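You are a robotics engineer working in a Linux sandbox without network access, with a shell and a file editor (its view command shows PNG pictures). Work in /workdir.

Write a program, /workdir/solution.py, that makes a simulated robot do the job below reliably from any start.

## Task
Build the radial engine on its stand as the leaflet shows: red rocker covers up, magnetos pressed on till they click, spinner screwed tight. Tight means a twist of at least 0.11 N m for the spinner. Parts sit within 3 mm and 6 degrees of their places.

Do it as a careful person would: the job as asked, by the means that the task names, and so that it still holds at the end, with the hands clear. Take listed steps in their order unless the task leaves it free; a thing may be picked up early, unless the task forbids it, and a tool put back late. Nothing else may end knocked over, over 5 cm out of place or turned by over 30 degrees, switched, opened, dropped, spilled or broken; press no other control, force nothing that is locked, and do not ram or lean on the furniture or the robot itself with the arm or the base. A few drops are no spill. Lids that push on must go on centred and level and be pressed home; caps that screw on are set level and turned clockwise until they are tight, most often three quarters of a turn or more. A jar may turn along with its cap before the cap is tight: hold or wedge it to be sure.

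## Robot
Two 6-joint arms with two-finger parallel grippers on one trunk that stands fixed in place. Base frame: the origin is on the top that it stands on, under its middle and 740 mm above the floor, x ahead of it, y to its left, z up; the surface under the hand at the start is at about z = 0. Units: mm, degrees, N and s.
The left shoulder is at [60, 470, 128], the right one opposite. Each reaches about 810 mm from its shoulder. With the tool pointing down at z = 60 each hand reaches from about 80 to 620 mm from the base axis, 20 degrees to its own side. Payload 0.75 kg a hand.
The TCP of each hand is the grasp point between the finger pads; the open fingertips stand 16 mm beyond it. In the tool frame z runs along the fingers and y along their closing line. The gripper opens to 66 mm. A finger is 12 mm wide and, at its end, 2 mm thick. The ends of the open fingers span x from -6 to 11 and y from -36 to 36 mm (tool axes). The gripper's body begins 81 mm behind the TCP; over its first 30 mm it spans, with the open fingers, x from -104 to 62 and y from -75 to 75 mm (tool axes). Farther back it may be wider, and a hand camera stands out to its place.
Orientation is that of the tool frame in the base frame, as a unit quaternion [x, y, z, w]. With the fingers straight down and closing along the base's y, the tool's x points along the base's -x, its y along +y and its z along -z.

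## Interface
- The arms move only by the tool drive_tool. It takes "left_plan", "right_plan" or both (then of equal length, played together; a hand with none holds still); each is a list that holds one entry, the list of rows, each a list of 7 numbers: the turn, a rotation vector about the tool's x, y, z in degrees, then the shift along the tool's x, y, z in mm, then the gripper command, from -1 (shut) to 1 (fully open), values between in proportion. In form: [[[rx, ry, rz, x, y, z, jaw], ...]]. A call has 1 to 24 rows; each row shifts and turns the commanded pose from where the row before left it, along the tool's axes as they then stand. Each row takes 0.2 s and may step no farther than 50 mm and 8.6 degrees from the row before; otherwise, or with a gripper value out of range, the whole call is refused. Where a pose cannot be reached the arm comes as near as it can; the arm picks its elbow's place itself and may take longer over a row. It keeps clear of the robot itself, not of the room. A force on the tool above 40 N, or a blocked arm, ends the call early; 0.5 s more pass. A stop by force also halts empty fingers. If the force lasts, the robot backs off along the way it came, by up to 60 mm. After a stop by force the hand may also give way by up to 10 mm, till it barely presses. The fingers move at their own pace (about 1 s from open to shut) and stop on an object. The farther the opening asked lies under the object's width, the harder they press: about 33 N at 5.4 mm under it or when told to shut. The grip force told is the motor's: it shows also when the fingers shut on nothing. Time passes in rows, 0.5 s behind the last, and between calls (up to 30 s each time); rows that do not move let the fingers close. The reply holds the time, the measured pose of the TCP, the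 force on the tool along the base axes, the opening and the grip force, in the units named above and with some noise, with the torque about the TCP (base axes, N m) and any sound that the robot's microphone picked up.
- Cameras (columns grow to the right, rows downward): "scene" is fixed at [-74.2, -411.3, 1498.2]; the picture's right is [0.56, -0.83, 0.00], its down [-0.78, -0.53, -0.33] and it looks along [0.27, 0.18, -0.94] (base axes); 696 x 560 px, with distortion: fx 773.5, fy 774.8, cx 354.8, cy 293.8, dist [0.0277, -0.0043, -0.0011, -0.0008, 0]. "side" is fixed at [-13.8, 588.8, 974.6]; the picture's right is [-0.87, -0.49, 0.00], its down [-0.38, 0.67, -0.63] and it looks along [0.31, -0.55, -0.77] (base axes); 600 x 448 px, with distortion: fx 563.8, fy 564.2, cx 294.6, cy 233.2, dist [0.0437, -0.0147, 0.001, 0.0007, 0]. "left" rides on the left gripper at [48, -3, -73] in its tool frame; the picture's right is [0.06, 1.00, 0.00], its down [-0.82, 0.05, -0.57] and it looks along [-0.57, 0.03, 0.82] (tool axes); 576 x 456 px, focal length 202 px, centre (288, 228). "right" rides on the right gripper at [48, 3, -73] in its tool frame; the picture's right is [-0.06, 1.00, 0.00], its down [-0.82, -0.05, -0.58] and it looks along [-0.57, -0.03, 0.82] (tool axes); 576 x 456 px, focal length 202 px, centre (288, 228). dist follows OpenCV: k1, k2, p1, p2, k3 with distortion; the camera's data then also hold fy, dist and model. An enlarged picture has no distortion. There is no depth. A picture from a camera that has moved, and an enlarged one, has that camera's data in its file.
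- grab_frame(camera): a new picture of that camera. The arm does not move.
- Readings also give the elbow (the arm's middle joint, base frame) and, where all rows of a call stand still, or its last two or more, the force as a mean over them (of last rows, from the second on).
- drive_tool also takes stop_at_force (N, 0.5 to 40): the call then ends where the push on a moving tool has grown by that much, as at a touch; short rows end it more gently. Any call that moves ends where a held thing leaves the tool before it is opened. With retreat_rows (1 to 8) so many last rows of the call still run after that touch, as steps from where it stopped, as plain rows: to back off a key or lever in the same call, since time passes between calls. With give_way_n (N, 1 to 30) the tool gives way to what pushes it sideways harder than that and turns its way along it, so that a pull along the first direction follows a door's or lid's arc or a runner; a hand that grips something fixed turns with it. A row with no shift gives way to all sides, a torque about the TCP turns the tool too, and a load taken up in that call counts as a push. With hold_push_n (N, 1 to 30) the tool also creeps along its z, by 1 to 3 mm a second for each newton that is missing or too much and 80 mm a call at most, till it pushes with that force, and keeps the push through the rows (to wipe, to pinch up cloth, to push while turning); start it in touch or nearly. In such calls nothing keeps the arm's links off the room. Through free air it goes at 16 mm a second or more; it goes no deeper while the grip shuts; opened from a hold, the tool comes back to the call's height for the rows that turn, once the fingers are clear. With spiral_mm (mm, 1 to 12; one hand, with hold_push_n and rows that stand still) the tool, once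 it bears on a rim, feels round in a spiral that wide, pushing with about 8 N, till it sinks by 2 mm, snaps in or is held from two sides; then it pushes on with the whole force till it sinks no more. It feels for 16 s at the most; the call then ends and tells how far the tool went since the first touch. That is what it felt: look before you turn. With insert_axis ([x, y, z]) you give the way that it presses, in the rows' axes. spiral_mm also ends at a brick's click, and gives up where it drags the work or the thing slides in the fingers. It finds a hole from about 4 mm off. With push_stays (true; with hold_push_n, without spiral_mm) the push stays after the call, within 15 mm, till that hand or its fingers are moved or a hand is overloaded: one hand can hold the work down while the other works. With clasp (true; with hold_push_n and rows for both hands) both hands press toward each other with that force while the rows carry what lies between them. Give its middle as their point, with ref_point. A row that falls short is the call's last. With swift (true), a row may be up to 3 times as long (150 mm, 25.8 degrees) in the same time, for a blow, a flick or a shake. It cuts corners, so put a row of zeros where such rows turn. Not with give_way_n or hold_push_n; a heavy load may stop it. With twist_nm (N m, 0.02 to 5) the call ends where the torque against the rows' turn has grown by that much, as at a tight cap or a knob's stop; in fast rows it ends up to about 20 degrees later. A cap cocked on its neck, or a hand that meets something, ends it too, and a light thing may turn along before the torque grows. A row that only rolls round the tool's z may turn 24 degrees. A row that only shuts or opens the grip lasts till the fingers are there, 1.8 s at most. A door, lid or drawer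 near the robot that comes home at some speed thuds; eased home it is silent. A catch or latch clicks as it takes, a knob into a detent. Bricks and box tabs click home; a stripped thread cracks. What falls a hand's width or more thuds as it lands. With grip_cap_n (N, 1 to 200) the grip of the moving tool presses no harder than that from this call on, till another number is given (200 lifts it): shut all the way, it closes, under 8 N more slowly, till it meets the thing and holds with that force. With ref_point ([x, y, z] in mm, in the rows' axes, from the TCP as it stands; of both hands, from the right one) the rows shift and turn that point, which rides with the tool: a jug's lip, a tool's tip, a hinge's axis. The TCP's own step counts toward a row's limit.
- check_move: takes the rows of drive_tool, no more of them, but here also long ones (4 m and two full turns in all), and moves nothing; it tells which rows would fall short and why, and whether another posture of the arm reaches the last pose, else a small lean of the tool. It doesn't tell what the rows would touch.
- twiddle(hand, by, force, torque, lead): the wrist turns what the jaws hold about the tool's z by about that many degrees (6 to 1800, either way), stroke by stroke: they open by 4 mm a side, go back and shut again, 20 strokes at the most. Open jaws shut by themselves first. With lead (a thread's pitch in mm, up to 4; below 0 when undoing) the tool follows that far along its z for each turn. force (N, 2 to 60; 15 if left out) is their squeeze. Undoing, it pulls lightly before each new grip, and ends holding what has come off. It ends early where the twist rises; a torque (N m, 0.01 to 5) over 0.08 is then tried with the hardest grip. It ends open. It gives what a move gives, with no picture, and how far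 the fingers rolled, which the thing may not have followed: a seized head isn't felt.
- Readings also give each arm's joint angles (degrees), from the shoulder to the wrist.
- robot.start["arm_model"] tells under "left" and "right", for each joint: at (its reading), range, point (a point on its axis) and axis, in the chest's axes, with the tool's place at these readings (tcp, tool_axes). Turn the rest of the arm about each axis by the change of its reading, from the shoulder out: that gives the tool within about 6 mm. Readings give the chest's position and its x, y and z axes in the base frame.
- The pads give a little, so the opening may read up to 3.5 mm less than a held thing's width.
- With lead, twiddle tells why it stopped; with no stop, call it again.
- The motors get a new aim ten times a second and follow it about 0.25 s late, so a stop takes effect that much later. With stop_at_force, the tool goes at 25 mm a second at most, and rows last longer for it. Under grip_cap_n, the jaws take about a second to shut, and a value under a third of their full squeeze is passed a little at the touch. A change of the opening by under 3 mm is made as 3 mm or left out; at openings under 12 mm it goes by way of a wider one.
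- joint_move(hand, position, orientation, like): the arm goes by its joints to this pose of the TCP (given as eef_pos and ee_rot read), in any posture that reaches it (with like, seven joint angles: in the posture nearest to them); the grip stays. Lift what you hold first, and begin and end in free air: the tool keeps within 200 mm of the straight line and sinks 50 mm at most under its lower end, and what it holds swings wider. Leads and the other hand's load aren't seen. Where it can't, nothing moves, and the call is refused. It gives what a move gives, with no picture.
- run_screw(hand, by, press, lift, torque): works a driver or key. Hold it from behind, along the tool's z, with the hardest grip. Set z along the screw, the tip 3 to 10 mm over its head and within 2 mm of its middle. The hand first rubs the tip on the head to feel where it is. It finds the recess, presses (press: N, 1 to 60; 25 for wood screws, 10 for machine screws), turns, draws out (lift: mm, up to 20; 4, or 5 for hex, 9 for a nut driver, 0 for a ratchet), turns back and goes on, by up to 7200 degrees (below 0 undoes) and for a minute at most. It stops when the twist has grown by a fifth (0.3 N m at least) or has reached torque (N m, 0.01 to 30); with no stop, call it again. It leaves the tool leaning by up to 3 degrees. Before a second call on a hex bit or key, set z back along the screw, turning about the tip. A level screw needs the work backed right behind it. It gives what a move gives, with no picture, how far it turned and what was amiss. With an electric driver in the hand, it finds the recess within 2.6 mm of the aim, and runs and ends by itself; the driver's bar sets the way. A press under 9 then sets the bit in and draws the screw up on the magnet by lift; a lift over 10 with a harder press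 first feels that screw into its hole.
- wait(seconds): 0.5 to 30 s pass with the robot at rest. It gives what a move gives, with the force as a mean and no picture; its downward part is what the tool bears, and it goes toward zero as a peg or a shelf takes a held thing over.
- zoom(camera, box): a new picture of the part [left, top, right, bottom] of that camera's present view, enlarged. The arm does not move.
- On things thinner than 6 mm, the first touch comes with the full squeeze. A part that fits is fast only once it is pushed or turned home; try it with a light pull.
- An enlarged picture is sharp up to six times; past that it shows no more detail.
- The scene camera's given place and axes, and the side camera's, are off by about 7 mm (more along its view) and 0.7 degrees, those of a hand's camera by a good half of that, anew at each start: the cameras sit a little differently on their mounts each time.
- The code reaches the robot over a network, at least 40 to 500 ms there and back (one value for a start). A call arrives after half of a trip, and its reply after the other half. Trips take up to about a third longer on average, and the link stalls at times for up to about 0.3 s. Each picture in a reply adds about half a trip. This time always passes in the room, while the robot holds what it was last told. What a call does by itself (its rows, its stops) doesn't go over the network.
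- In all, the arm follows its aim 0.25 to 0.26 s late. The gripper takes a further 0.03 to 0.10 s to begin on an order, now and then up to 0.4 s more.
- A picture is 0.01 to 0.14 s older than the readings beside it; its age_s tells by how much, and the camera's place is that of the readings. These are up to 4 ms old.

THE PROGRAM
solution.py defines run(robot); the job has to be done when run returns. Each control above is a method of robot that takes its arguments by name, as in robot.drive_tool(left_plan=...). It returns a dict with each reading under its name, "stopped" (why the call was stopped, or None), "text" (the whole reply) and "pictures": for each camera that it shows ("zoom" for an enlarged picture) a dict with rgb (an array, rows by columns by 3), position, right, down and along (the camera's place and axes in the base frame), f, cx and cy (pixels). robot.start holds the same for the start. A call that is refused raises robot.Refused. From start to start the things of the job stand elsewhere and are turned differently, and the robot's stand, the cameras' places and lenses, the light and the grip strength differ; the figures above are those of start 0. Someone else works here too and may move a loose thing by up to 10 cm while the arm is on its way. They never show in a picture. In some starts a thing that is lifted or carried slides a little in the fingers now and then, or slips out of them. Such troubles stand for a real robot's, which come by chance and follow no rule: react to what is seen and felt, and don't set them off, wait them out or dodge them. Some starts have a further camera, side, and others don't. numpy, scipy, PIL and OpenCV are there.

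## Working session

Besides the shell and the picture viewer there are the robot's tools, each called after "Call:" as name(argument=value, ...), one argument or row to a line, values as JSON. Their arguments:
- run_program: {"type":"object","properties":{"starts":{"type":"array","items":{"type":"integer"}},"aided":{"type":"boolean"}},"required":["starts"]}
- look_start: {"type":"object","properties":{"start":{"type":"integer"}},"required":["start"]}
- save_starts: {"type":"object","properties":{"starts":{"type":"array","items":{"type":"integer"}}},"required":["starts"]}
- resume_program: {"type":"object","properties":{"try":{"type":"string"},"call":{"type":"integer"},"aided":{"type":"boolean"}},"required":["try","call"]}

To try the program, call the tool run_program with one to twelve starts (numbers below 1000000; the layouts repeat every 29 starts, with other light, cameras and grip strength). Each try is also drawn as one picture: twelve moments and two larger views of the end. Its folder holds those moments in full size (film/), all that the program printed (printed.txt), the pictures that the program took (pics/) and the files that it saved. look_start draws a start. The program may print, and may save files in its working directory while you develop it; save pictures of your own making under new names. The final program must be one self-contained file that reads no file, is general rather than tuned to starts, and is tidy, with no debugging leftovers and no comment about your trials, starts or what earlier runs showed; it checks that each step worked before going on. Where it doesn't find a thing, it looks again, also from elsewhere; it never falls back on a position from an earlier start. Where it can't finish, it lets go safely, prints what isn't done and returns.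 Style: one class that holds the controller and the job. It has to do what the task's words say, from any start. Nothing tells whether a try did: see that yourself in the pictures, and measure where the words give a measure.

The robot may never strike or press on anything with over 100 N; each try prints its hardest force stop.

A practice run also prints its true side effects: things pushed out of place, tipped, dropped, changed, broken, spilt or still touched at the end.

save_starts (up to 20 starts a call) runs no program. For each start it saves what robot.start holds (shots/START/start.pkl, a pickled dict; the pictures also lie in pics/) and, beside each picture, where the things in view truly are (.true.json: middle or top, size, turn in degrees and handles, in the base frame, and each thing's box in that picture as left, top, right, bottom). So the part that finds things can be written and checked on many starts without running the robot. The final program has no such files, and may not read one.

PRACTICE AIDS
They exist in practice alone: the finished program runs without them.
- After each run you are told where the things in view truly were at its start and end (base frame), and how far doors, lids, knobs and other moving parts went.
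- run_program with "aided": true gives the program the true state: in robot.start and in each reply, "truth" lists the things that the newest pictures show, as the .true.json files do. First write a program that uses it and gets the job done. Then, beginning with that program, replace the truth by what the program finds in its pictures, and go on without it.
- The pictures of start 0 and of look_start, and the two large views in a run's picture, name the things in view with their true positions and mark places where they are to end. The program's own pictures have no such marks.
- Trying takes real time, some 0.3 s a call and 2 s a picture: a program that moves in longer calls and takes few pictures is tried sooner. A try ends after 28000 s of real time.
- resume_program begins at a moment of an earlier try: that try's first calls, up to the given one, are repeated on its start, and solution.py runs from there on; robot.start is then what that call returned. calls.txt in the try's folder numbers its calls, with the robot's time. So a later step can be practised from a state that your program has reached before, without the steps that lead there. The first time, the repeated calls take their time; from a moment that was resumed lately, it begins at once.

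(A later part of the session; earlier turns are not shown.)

```bash
cd /workdir && cat > t12.py <<'EOF'
import re,glob,sys,numpy as np
free=[];
for f in sorted(glob.glob('runs/02[45]_*/printed.txt')):
    rows=[];step='';pick=''
    for l in open(f):
        if l.startswith('STEP'): step=l.split()[2]
        if l.startswith('PICK'): pick='pick'
        if l.startswith('in hand'): pick='seat'
        m=re.match(r'   s +(\S+) \| +(\S+) +(\S+) +(\S+) \|.*F \[(.*)\] w',l)
        if m: rows.append([float(m[1]),float(m[4]),float(m[5].split(',')[2])])
        if l.startswith('  lower to'):
            r=np.array(rows);rows=[]
            if not len(r): continue
            ok='True' in l
            d=-np.diff(r[:,1]);fr=r[1:,2][d>0.6*-r[1:,0]]
            free+=[(pick,x) for x in fr]
            if not ok: print(f[5:16],step,pick,l.split()[2],'h',r[-4:,1],'Fz',r[-4:,2])
for w in 'pick','seat':
    print(w,np.percentile([x for p,x in free if p==w],[1,10,50,90,97,99]))
EOF
python t12.py | cut -c1-130
```

```text
024_start0/ ring pick 0.0 h [1.1 0.9 0.8 0.7] Fz [ 8.2 17.5 21.9 24.9]
024_start0/ cylinder seat 18.7 h [21.2 20.  20.  19.9] Fz [ 3.7  8.8  6.4 10.9]
024_start0/ cylinder seat 4.0 h [9.2 5.  5.  5.1] Fz [17.4 21.9 23.4 25. ]
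024_start0/ cylinder seat 4.0 h [12.7] Fz [17.4]
024_start0/ cylinder seat 4.0 h [11.8] Fz [18.3]
024_start0/ cylinder seat 4.0 h [10.5] Fz [16.]
024_start0/ cylinder seat 4.0 h [12.6] Fz [16.6]
024_start24 drum seat 86.0 h [105.5 105.1 104.  104. ] Fz [2.3 3.5 3.3 8.8]
024_start24 cylinder seat -0.3 h [0.4 0.4 0.3 0.3] Fz [ 2.9  3.8  9.2 10.9]
024_start24 cover seat 62.7 h [67.5 65.5 65.4 65.5] Fz [ 4.2  6.9 14.5 15.3]
025_start29 ring pick 0.0 h [1.1 0.9 0.8 0.8] Fz [ 7.3 11.9 15.6 17.6]
025_start29 cylinder seat 4.0 h [8.6 7.5] Fz [2.8 5. ]
025_start29 cylinder seat -0.3 h [0.6 0.5 0.4 0.3] Fz [ 7.3  9.4 12.4 14.6]
025_start29 cylinder seat 18.7 h [30.5 29.1 28.1 28. ] Fz [ 8.2 11.5 14.4 15.7]
025_start29 cylinder seat 18.7 h [31.6 30.1 29.  28.9] Fz [-0.4  0.1  5.7  5.7]
025_start29 cylinder seat 18.7 h [28.2 28.  27.7 27.7] Fz [ 3.9  6.5 13.  15.7]
025_start29 cylinder seat -8.0 h [13.  10.   5.6  5.7] Fz [-1.9 -1.8  0.9  2.3]
025_start29 cylinder seat 18.7 h [30.3 29.8 29.6] Fz [7.6 7.4 8.2]
025_start29 cylinder seat 18.7 h [30.6 30.2 29.9] Fz [4.4 8.1 9. ]
025_start29 cylinder seat 18.7 h [30.7 29.7 29.5 29.1] Fz [1.  4.7 6.9 7.4]
025_start29 cylinder seat -8.0 h [ 4.7  2.4  0.  -0.8] Fz [4.6 4.3 4.9 7.4]
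025_start29 cylinder seat 18.7 h [29.9 28.4 28.2 28.2] Fz [ 9.2 10.9 14.2 16. ]
025_start29 cylinder seat 18.7 h [29.5 29.1 28.9] Fz [1.  4.1 5.8]
025_start29 cylinder seat 18.7 h [30.2 29.9 29.3 29.1] Fz [ 0.2  3.7  6.5 10.2]
025_start29 cylinder seat -8.0 h [ 0.7  0.6 -0.8 -0.8] Fz [0.4 3.8 5.9 7.7]
025_start30 drum seat 86.0 h [91.6 90.8 89.9 89.8] Fz [ 1.7  4.  12.1 14.1]
025_start30 cylinder seat -0.3 h [0.5 0.4 0.3 0.3] Fz [3.6 5.2 7.9 9.4]
025_start30 cylinder seat 12.3 h [13.5 13.3 13.1 12.8] Fz [10.1 13.9 15.6 19.1]
025_start36 ring pick 0.0 h [1.4 1.1 0.9 0.7] Fz [ 8.8 16.7 27.5 34.2]
025_start36 drum seat 86.0 h [93.4 92.6 90.  90. ] Fz [3.2 4.6 6.3 9.6]
025_start36 drum seat 4.0 h [80.8] Fz [12.3]
025_start36 drum seat -0.3 h [0.4 0.3 0.3 0.3] Fz [ 7.  15.  11.6 10.6]
025_start36 cylinder seat -8.0 h [17.3 17.3] Fz [-1.2  2.4]
025_start36 cylinder seat -0.3 h [0.2 0.2 0.2 0.2] Fz [ 9.3 10.3  7.  12.3]
025_start36 cylinder pick 0.0 h [25.6 23.8] Fz [4.6 4.7]
025_start36 cylinder seat -8.0 h [ 2.8  0.2  0.1 -0.3] Fz [1.1 2.  4.1 5.5]
025_start36 cylinder pick 0.0 h [6.5] Fz [1.4]
025_start36 cylinder seat -8.0 h [ 5.5  1.8 -0.1 -0. ] Fz [1.2 1.6 6.6 8.8]
025_start36 cylinder pick 0.0 h [4. 4.] Fz [2. 1.]
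025_start36 cylinder seat -8.0 h [2.4 2.2 1.8] Fz [1.2 2.1 2.3]
025_start36 cylinder pick 0.0 h [3.5] Fz [3.5]
025_start36 cylinder seat -8.0 h [ 5.2  3.  -0.  -0. ] Fz [3.2 4.1 3.7 1.9]
025_start43 drum seat 86.0 h [93.1 90.7 89.8 89.8] Fz [2.8 3.5 6.1 2.9]
025_start43 cylinder seat -0.3 h [0.2 0.2 0.2 0.2] Fz [ 6.2  6.9 11.2 12.7]
025_start43 cylinder seat 12.3 h [14.1 14.1 14.  13.4] Fz [ 8.2 11.8 12.5 16.8]
025_start43 cylinder seat 12.3 h [14.5 14.4 14.2 14.1] Fz [ 7.2 11.3 16.3 16. ]
025_start43 cylinder seat 12.3 h [14.4 14.2 14.2 14. ] Fz [10.2 16.7 14.8 18.1]
025_start43 cylinder seat -8.0 h [10.2  5.5  3.2  3.2] Fz [ 4.1 -4.7  2.   5.3]
025_start43 cylinder seat 4.0 h [10.1 10.1] Fz [22.7 25.1]
025_start43 magneto pick 0.0 h [10.1  4.1  4.   4. ] Fz [5.2 5.  6.2 4.6]
025_start43 magneto seat -8.0 h [ 5.5  2.5 -0.1 -0.2] Fz [ 4.8  4.8 11.2 25.4]
025_start43 magneto pick 0.0 h [9.8 3.6 3.  3. ] Fz [4.7 4.8 5.1 4.1]
025_start43 magneto seat 9.0 h [11.9  9.9  9.8  9.9] Fz [ 4.1  5.7  9.6 13.1]
025_start43 sun seat 44.0 h [49.4 47.3 47.2 47.1] Fz [ 5.   5.4  9.2 12.9]
025_start43 propeller seat -8.0 h [ 4.4  3.3  0.4 -0.3] Fz [ 0.7  3.3  4.4 10.8]
025_start48 drum seat 86.0 h [102.3 101.1 100.1  99.4] Fz [4.2 1.7 3.  4.9]
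025_start48 drum seat 4.0 h [80.7] Fz [12.8]
025_start48 cylinder seat 4.0 h [9.3] Fz [2.9]
025_start48 cylinder seat -0.3 h [0.8 0.4 0.4 0.5] Fz [ 4.7  7.   8.3 13.3]
025_start48 cover seat 62.7 h [66.9 66.3 65.9 65.9] Fz [ 3.8  3.1 10.6 13.4]
025_start48 cover seat -0.3 h [3.4 3.2 3.2] Fz [ 3.5  6.8 10.5]
025_start48 sun seat 44.0 h [49.5 48.  47.3 47.3] Fz [ 5.3  4.8 10.2 12.3]
025_start48 nose seat 20.3 h [40.4 39.3 38.2 38.1] Fz [-2.6  1.5  8.4 11.2]
025_start48 nose seat 20.3 h [24.7 24.6] Fz [ 9.6 10.9]
025_start48 nose seat -0.3 h [3.1 1.8 1.7 1.6] Fz [3.4 8.3 7.6 9.7]
025_start48 propeller seat -8.0 h [ 4.6  0.9 -1.3 -1.2] Fz [-0.7  3.2  8.9  6.6]
025_start48 propeller seat 12.0 h [30.7 30.2 29.  28.9] Fz [ 5.   5.6  4.4 13. ]
025_start48 propeller seat 12.0 h [15.4 15.4] Fz [ 7.6 15.7]
025_start53 ring pick 0.0 h [1.1 0.8 0.7 0.9] Fz [11.8 17.6 22.4 32.7]
025_start53 drum seat 86.0 h [106.  104.  103.7 103.2] Fz [ 2.1  4.1 10.6 12.8]
025_start53 cylinder seat 4.0 h [6.2 6.1 6.1] Fz [-0.6 -1.   0.6]
025_start53 cylinder seat -0.3 h [0.3 0.3 0.3 0.2] Fz [ 3.3  4.6 10.6 12. ]
025_start53 cylinder seat -0.3 h [0.5 0.4 0.3 0.3] Fz [10.1 12.3 14.4 15.4]
025_start53 cover seat 62.7 h [67.8 66.3 65.3 65.2] Fz [ 4.   4.5  6.4 12.2]
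025_start53 cover seat 62.7 h [67.9 65.8 65.5 65.6] Fz [ 3.9  5.3 13.8 15.5]
025_start53 cover seat 62.7 h [68.5 66.8 65.6 65.6] Fz [ 1.   2.9  9.7 12.8]
025_start53 planet seat 9.0 h [13.6 11.1 11.1 11.1] Fz [ 4.4  7.  11.7 14.3]
025_start53 sun seat 44.0 h [47.8 47.2 47.1 47.1] Fz [ 5.1 10.4 13.6 11.4]
025_start53 nose pick 0.0 h [14.3  5.6  4.7] Fz [-0.7  2.4  3.6]
025_start53 nose seat -8.0 h [24.  24.3] Fz [-1.7  0.9]
025_start53 nose seat 20.3 h [26.3 24.5 24.6 24.5] Fz [ 3.3 10.2  9.1 10.3]
025_start53 propeller seat -8.0 h [ 2.4  0.9 -0.6 -0.8] Fz [1.8 2.9 4.9 7.1]
pick [-1.994  2.56   4.5    5.6    6.     8.71 ]
seat [-1.784  1.8    4.3    5.5    7.252 10.02 ]
```

```bash
cd /workdir && grep -n 'STEP\|checkpoint' runs/025_start43/printed.txt | sed -n 1,22p | cut -c1-80 | paste - - ; awk '/lower to 12.3 -> False/{print NR}' runs/025_start43/printed.txt
```

```text
13:== checkpoint start call 25 t 26.2 real 33	14:STEP 0 ring
53:== checkpoint 0 call 59 t 65.0 real 78	54:STEP 1 drum
115:== checkpoint 1 call 114 t 138.8 real 162	116:STEP 2 cylinder
164:== checkpoint 2 call 156 t 193.6 real 220	165:STEP 3 cylinder
213:== checkpoint 3 call 196 t 240.5 real 280	214:STEP 4 cylinder
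260:== checkpoint 4 call 235 t 291.9 real 330	261:STEP 5 cylinder
308:== checkpoint 5 call 274 t 333.6 real 377	309:STEP 6 cylinder
353:== checkpoint 6 call 311 t 389.1 real 433	354:STEP 7 cylinder
520:== checkpoint 7 call 453 t 530.3 real 580	521:STEP 8 cylinder
568:== checkpoint 8 call 492 t 576.0 real 630	569:STEP 9 cover
631:== checkpoint 9 call 545 t 627.5 real 688	632:STEP 10 magneto
386
408
431
```

```bash
cd /workdir && sed -n 354,520p runs/025_start43/printed.txt | cut -c1-125 | grep -v 'held score\|not in view' | awk 'NR<82 || NR>112' | sed 's/  */ /g'
```

```text
STEP 7 cylinder
PICK right cylinder [356. 60. 8.] tool z [-0.05 0.3 -0.95] yaw -80
 [126] t=395.1 cylinder score 0.46 n465 tw [-0.8 3.52 0.62 0.02 -0.01 1.54] sd [5.1 5.2 0.7 0.2 0.2 8. ] 0.1s
 [127] t=395.1 cylinder score 0.46 n465 tw [-0.79 3.52 0.61 0.02 -0.05 1.54] sd [ 7.9 7.9 0.8 0.4 0.4 10. ] 0.2s
 [128] t=396.7 cylinder score 0.48 n611 tw [-0.11 0.05 -0.36 -0.08 -0.05 -0.12] sd [0.4 0.3 0.5 0.2 0.2 0.1] 0.1s
 [129] t=396.7 cylinder score 0.48 n607 tw [-0.09 0. -0.37 -0.18 -0.08 -0.14] sd [6. 6. 0.6 0.4 0.4 6. ] 0.2s
 s -6.0 | 0.78 -0.03 14.9 | 0.06 0.09 0.06 | F [-3.1, -3.6, 3.2] w 40.7
 s -6.0 | 1.56 0.18 10.1 | 0.17 -0.10 -0.22 | F [1.2, 0.5, 5.0] w 40.7
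 s -6.0 | 0.81 -0.74 2.7 | 0.08 -0.18 -0.34 | F [2.6, 1.5, 4.5] w 40.7
 s -2.7 | -0.35 -0.15 0.3 | 0.07 -0.07 0.00 | F [-2.3, -5.8, 3.3] w 40.7
 lower to 0.0 -> True
in hand [-0.28 0.01 0.7 0.09 0.18 -0.04] 27.0 21.7
 [134] t=410.5 stand score 0.26 n1121 tw [ 0.15 0.21 0.32 0.11 -0.02 0.11] sd [0.7 0.7 0.5 0.1 0.1 0.3] 0.2s
 [135] t=410.5 stand score 0.26 n1108 tw [ 0.13 0.24 0.31 0.14 -0. 0.11] sd [6. 6. 0.5 0.3 0.3 6. ] 0.3s
 s -2.2 | -0.45 -0.10 28.4 | 0.06 0.08 0.07 | F [-1.8, -0.9, 3.3] w 27.0
 s -2.2 | -0.33 0.13 26.7 | 0.04 0.04 0.32 | F [0.4, -0.6, 5.0] w 27.0
 s -2.2 | -0.18 0.20 24.8 | 0.05 0.05 0.22 | F [0.9, 0.9, 5.0] w 27.0
 s -2.2 | 0.23 0.23 22.6 | 0.06 0.10 -0.10 | F [0.3, -1.6, 4.4] w 27.0
 s -2.2 | -0.34 -0.19 19.7 | 0.13 0.27 -0.27 | F [0.7, 0.5, 4.4] w 27.0
 s -1.5 | 0.32 -0.68 18.5 | -0.12 -0.01 -0.24 | F [1.1, -0.1, 4.8] w 27.0
 lower to 18.7 -> True
 lower to 18.8 -> True
 s -0.0 | -1.11 -0.81 16.1 | -0.37 0.39 -0.26 | F [-4.8, -3.3, -0.3] w 27.0
 s -2.2 | -0.11 -0.43 15.6 | -0.30 0.02 -0.15 | F [-2.7, -2.1, 4.8] w 27.0
 s -2.2 | 0.29 -0.64 14.1 | -0.34 -0.17 -0.03 | F [-0.9, -2.2, 8.2] w 27.0
 s -1.8 | 0.22 -0.61 14.1 | 0.43 -0.09 -0.06 | F [-2.9, -3.0, 11.8] w 27.0
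 s -1.5 | 0.22 -0.61 14.0 | 0.43 -0.09 -0.06 | F [-7.1, -5.6, 12.5] w 27.0
 s -1.5 | -0.09 -0.34 13.4 | 0.02 -0.08 -0.09 | F [-5.4, -5.7, 16.8] w 27.0
 lower to 12.3 -> False
slid False [-0.31 0.06 13.48 0.13 0.29 -0.08] [-5.4, -5.7, 16.8] 27.0 421.0
 [140] t=426.7 stand score 0.25 n1116 tw [-0.16 -0.37 -0.04 0. 0.06 0.02] sd [0.6 0.6 0.4 0.1 0.1 0.3] 0.2s
 [141] t=426.7 stand score 0.25 n1119 tw [-0.18 -0.35 -0.04 0.02 0.08 0.02] sd [6. 6. 0.5 0.3 0.3 6. ] 0.3s
 s -2.2 | 0.43 0.43 29.8 | 0.09 -0.04 -0.00 | F [0.6, 0.7, 5.1] w 27.0
 s -2.2 | 0.11 0.31 27.1 | 0.02 0.06 0.00 | F [0.8, 0.4, 4.7] w 27.0
 s -2.2 | -0.50 0.03 25.5 | 0.12 0.11 0.01 | F [1.4, 0.9, 5.5] w 27.0
 s -2.2 | 0.33 -0.22 22.3 | 0.02 0.05 -0.01 | F [0.3, 0.8, 4.9] w 27.0
 s -2.2 | 0.13 -0.94 19.4 | 0.04 -0.20 -0.05 | F [1.8, 0.6, 3.8] w 27.0
 s -1.5 | -0.30 -0.96 18.1 | -0.02 -0.11 -0.05 | F [-2.7, -1.5, 2.1] w 27.0
 lower to 18.7 -> True
 lower to 18.8 -> True
 s -0.0 | -1.03 -0.11 17.2 | -0.09 -0.01 -0.04 | F [-6.9, -3.5, -0.5] w 27.0
 s -2.2 | -0.66 -0.30 16.4 | -0.15 0.01 -0.56 | F [-4.7, -2.6, 2.0] w 27.0
 s -2.2 | 0.91 -0.86 14.5 | 0.08 -0.04 -0.13 | F [-1.7, -1.7, 7.2] w 27.0
 s -2.2 | 0.94 -0.85 14.4 | 0.14 -0.13 -0.14 | F [-7.5, -5.4, 11.3] w 27.0
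 s -1.5 | 0.94 -0.85 14.2 | 0.14 -0.13 -0.14 | F [-4.4, -4.4, 16.3] w 27.0
 s -1.5 | 0.79 -0.81 14.1 | 0.27 -0.34 -0.10 | F [-6.3, -4.8, 16.0] w 27.0
 lower to 12.3 -> False
slid False [-0.62 1.04 14. 0.23 0.5 -0.08] [-6.3, -4.8, 16.0] 27.0 437.5
 [146] t=443.4 stand score 0.24 n1091 tw [ 0.23 0.23 -0.08 0.04 -0.06 -0.06] sd [0.6 0.6 0.4 0.1 0.1 0.3] 0.2s
 [147] t=443.4 stand score 0.24 n1089 tw [ 0.24 0.25 -0.08 0.05 -0.06 -0.06] sd [6. 6. 0.5 0.3 0.3 6. ] 0.3s
 s -2.2 | 0.76 0.78 29.6 | 0.20 -0.01 -0.27 | F [-0.7, -0.1, 2.6] w 27.0
 s -2.2 | -0.68 0.03 27.1 | 0.07 0.19 -0.32 | F [0.3, 0.2, 4.3] w 27.0
 s -2.2 | 0.31 0.25 24.5 | -0.06 0.07 0.07 | F [0.3, -0.7, 4.5] w 27.0
 s -2.2 | -0.20 -0.27 22.8 | -0.17 0.00 0.14 | F [1.3, 0.9, 5.3] w 27.0
 s -2.2 | 0.68 -0.49 19.7 | -0.28 -0.08 0.28 | F [-0.7, -0.5, 4.3] w 27.0
 s -1.5 | -0.03 -0.73 18.3 | -0.17 0.02 -0.02 | F [1.1, -0.8, 5.6] w 27.0
 lower to 18.7 -> True
 lower to 18.8 -> True
 s -0.0 | 0.20 -0.56 17.8 | 0.03 0.16 -0.09 | F [-7.7, -3.5, -1.6] w 27.0
 s -2.2 | 0.06 -0.87 16.8 | 0.13 -0.18 -0.23 | F [1.1, -0.4, 5.1] w 27.0
 s -2.2 | 0.21 -1.09 14.8 | -0.04 -0.17 -0.09 | F [0.0, -1.7, 5.8] w 27.0
 s -2.2 | 0.21 -1.07 14.4 | 0.01 -0.28 -0.00 | F [-2.0, -3.5, 10.2] w 27.0
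 s -1.5 | 0.21 -0.77 14.2 | 0.01 -0.28 -0.00 | F [-4.4, -7.0, 16.7] w 27.0
 s -1.5 | 0.09 -0.74 14.2 | 0.11 -0.22 0.01 | F [-12.0, -7.7, 14.8] w 27.0
 s -1.5 | -0.01 -0.64 14.0 | 0.10 -0.22 0.01 | F [-11.0, -7.7, 18.1] w 27.0
 lower to 12.3 -> False
slid False [-0.77 0.29 13.87 0.13 0.33 -0.01] [-11.0, -7.7, 18.1] 27.0 455.1
the cylinder does not go on in this hold
INSPECT [-0.13 -0.01 0.09 -0.04 -0.13 -0.05]
 s -3.0 | -0.51 -2.15 16.4 | -0.68 0.35 -0.08 | F [-6.2, -9.0, 2.6] w 27.0
 s -3.0 | 0.28 -0.03 14.0 | -0.32 -0.09 -0.17 | F [-1.9, -4.1, 2.5] w 27.0
 s -3.0 | 0.16 0.50 10.2 | -0.23 -0.01 -0.07 | F [2.3, 3.1, 4.1] w 27.0
 s -3.0 | -0.13 -0.21 5.5 | -0.25 0.02 -0.34 | F [7.7, 12.4, -4.7] w 27.0
 s -3.0 | -0.35 0.52 3.2 | 0.12 -0.20 0.28 | F [-1.8, -3.1, 2.0] w 27.0
 s -3.0 | -0.22 0.96 3.2 | 0.21 -0.30 0.42 | F [0.8, 1.4, 5.3] w 27.0
 lower to -8.0 -> False
PICK right cylinder [359. 62. 8.] tool z [-0.06 0.3 -0.95] yaw -78
 [152] t=476.0 cylinder score 0.43 n470 tw [-1.07 2.4 -0.01 -0.02 0.09 2.84] sd [5.1 5.1 0.7 0.2 0.2 4. ] 0.1s
 [153] t=476.0 cylinder score 0.43 n469 tw [-1.09 2.38 -0.01 -0.05 0.14 2.83] sd [7.9 7.9 0.8 0.4 0.4 7.2] 0.2s
 [154] t=477.9 cylinder score 0.48 n608 tw [ 0.13 0.06 -0.29 -0.06 -0.08 -0.05] sd [0.4 0.4 0.5 0.2 0.2 0.2] 0.1s
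 [155] t=477.9 cylinder score 0.48 n606 tw [ 0.16 0.04 -0.3 -0.12 -0.13 -0.06] sd [6. 6. 0.6 0.4 0.4 6. ] 0.2s
 [167] t=510.8 stand score 0.26 n1044 tw [-0.47 0.06 0.12 -0.05 0.08 -0.01] sd [6. 6. 0.5 0.3 0.3 6. ] 0.2s
 s -2.2 | 0.12 0.70 30.3 | -0.20 0.06 0.17 | F [-0.2, 0.1, 4.9] w 27.0
 s -2.2 | 0.98 -0.24 28.2 | -0.20 0.08 0.01 | F [0.3, 0.8, 4.4] w 27.0
 s -2.2 | 0.60 -0.66 25.6 | 0.07 -0.17 0.14 | F [1.5, 0.6, 4.7] w 27.0
 s -2.2 | 0.49 -0.67 24.2 | 0.20 -0.36 0.03 | F [0.9, -0.1, 5.2] w 27.0
 s -2.2 | -0.13 0.88 21.8 | 0.11 0.01 -0.10 | F [-2.1, -0.8, 1.6] w 27.0
 s -2.2 | -0.13 0.38 19.6 | -0.06 0.02 0.15 | F [0.4, 0.6, 5.2] w 27.0
 s -1.5 | -0.32 0.07 17.6 | -0.06 0.02 0.14 | F [0.1, 0.5, 4.4] w 27.0
 lower to 18.7 -> True
 lower to 18.8 -> True
 s -0.0 | -0.28 -0.48 17.3 | -0.07 0.30 -0.09 | F [-7.3, -2.7, -2.0] w 27.0
 s -2.2 | -0.05 -0.90 14.6 | -0.21 0.08 -0.12 | F [2.2, 0.0, 3.6] w 27.0
 s -2.2 | 0.61 -1.12 13.6 | -0.19 -0.17 -0.15 | F [-0.5, -0.7, 5.8] w 27.0
 s -1.5 | 0.54 -1.09 13.4 | -0.16 -0.02 -0.03 | F [-1.5, -2.5, 8.8] w 27.0
 s -1.5 | 0.47 -0.98 13.3 | -0.10 -0.12 -0.04 | F [-1.5, -2.8, 14.2] w 27.0
 s -1.5 | -0.26 -0.85 8.8 | -0.08 0.33 -0.42 | F [-1.0, -2.2, 5.7] w 27.0
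 lower to 12.3 -> True
 s -4.8 | 0.24 0.19 4.0 | 0.14 -0.11 -0.05 | F [-0.9, -2.8, 5.0] w 27.0
 lower to 4.0 -> True
 s -2.5 | 0.15 0.18 1.6 | 0.14 -0.11 -0.06 | F [-1.0, -1.4, 6.4] w 27.0
 s -1.9 | 0.19 0.15 -0.1 | 0.15 -0.10 -0.16 | F [-3.0, -2.3, 7.5] w 27.0
 lower to -0.3 -> True
slid True [-0.27 -0.09 -0.09 -0.2 0.18 -0.18] [-3.0, -2.3, 7.5] 27.0 525.0
 [170] t=530.3 stand score 0.25 n1110 tw [ 0.07 -0.14 -0.3 0.06 0.03 0.01] sd [0.6 0.6 0.4 0.1 0.1 0.3] 0.2s
 [171] t=530.3 stand score 0.25 n1110 tw [ 0.04 -0.11 -0.3 0.09 0.06 0.01] sd [6. 6. 0.5 0.3 0.3 6. ] 0.2s
 [172] t=530.3 cylinder fitted score 0.31 n604 tw [-0.35 -0.27 0.24 -0.24 0.04 -0.1 ] sd [0.5 0.5 1.1 1. 1. 2. ] 0.1s
 [173] t=530.3 cylinder fitted score 0.31 n610 tw [-0.35 -0.39 0.25 -0.52 0.05 -0.14] sd [2.1 2.1 4.1 5.1 5.1 5.4] 0.1s
left True [-0.31 -0.25 0.19 -0.24 0.04 -0.1 ] [1.4, 0.9, -6.5] 34.0 530.3
== checkpoint 7 call 453 t 530.3 real 580
```

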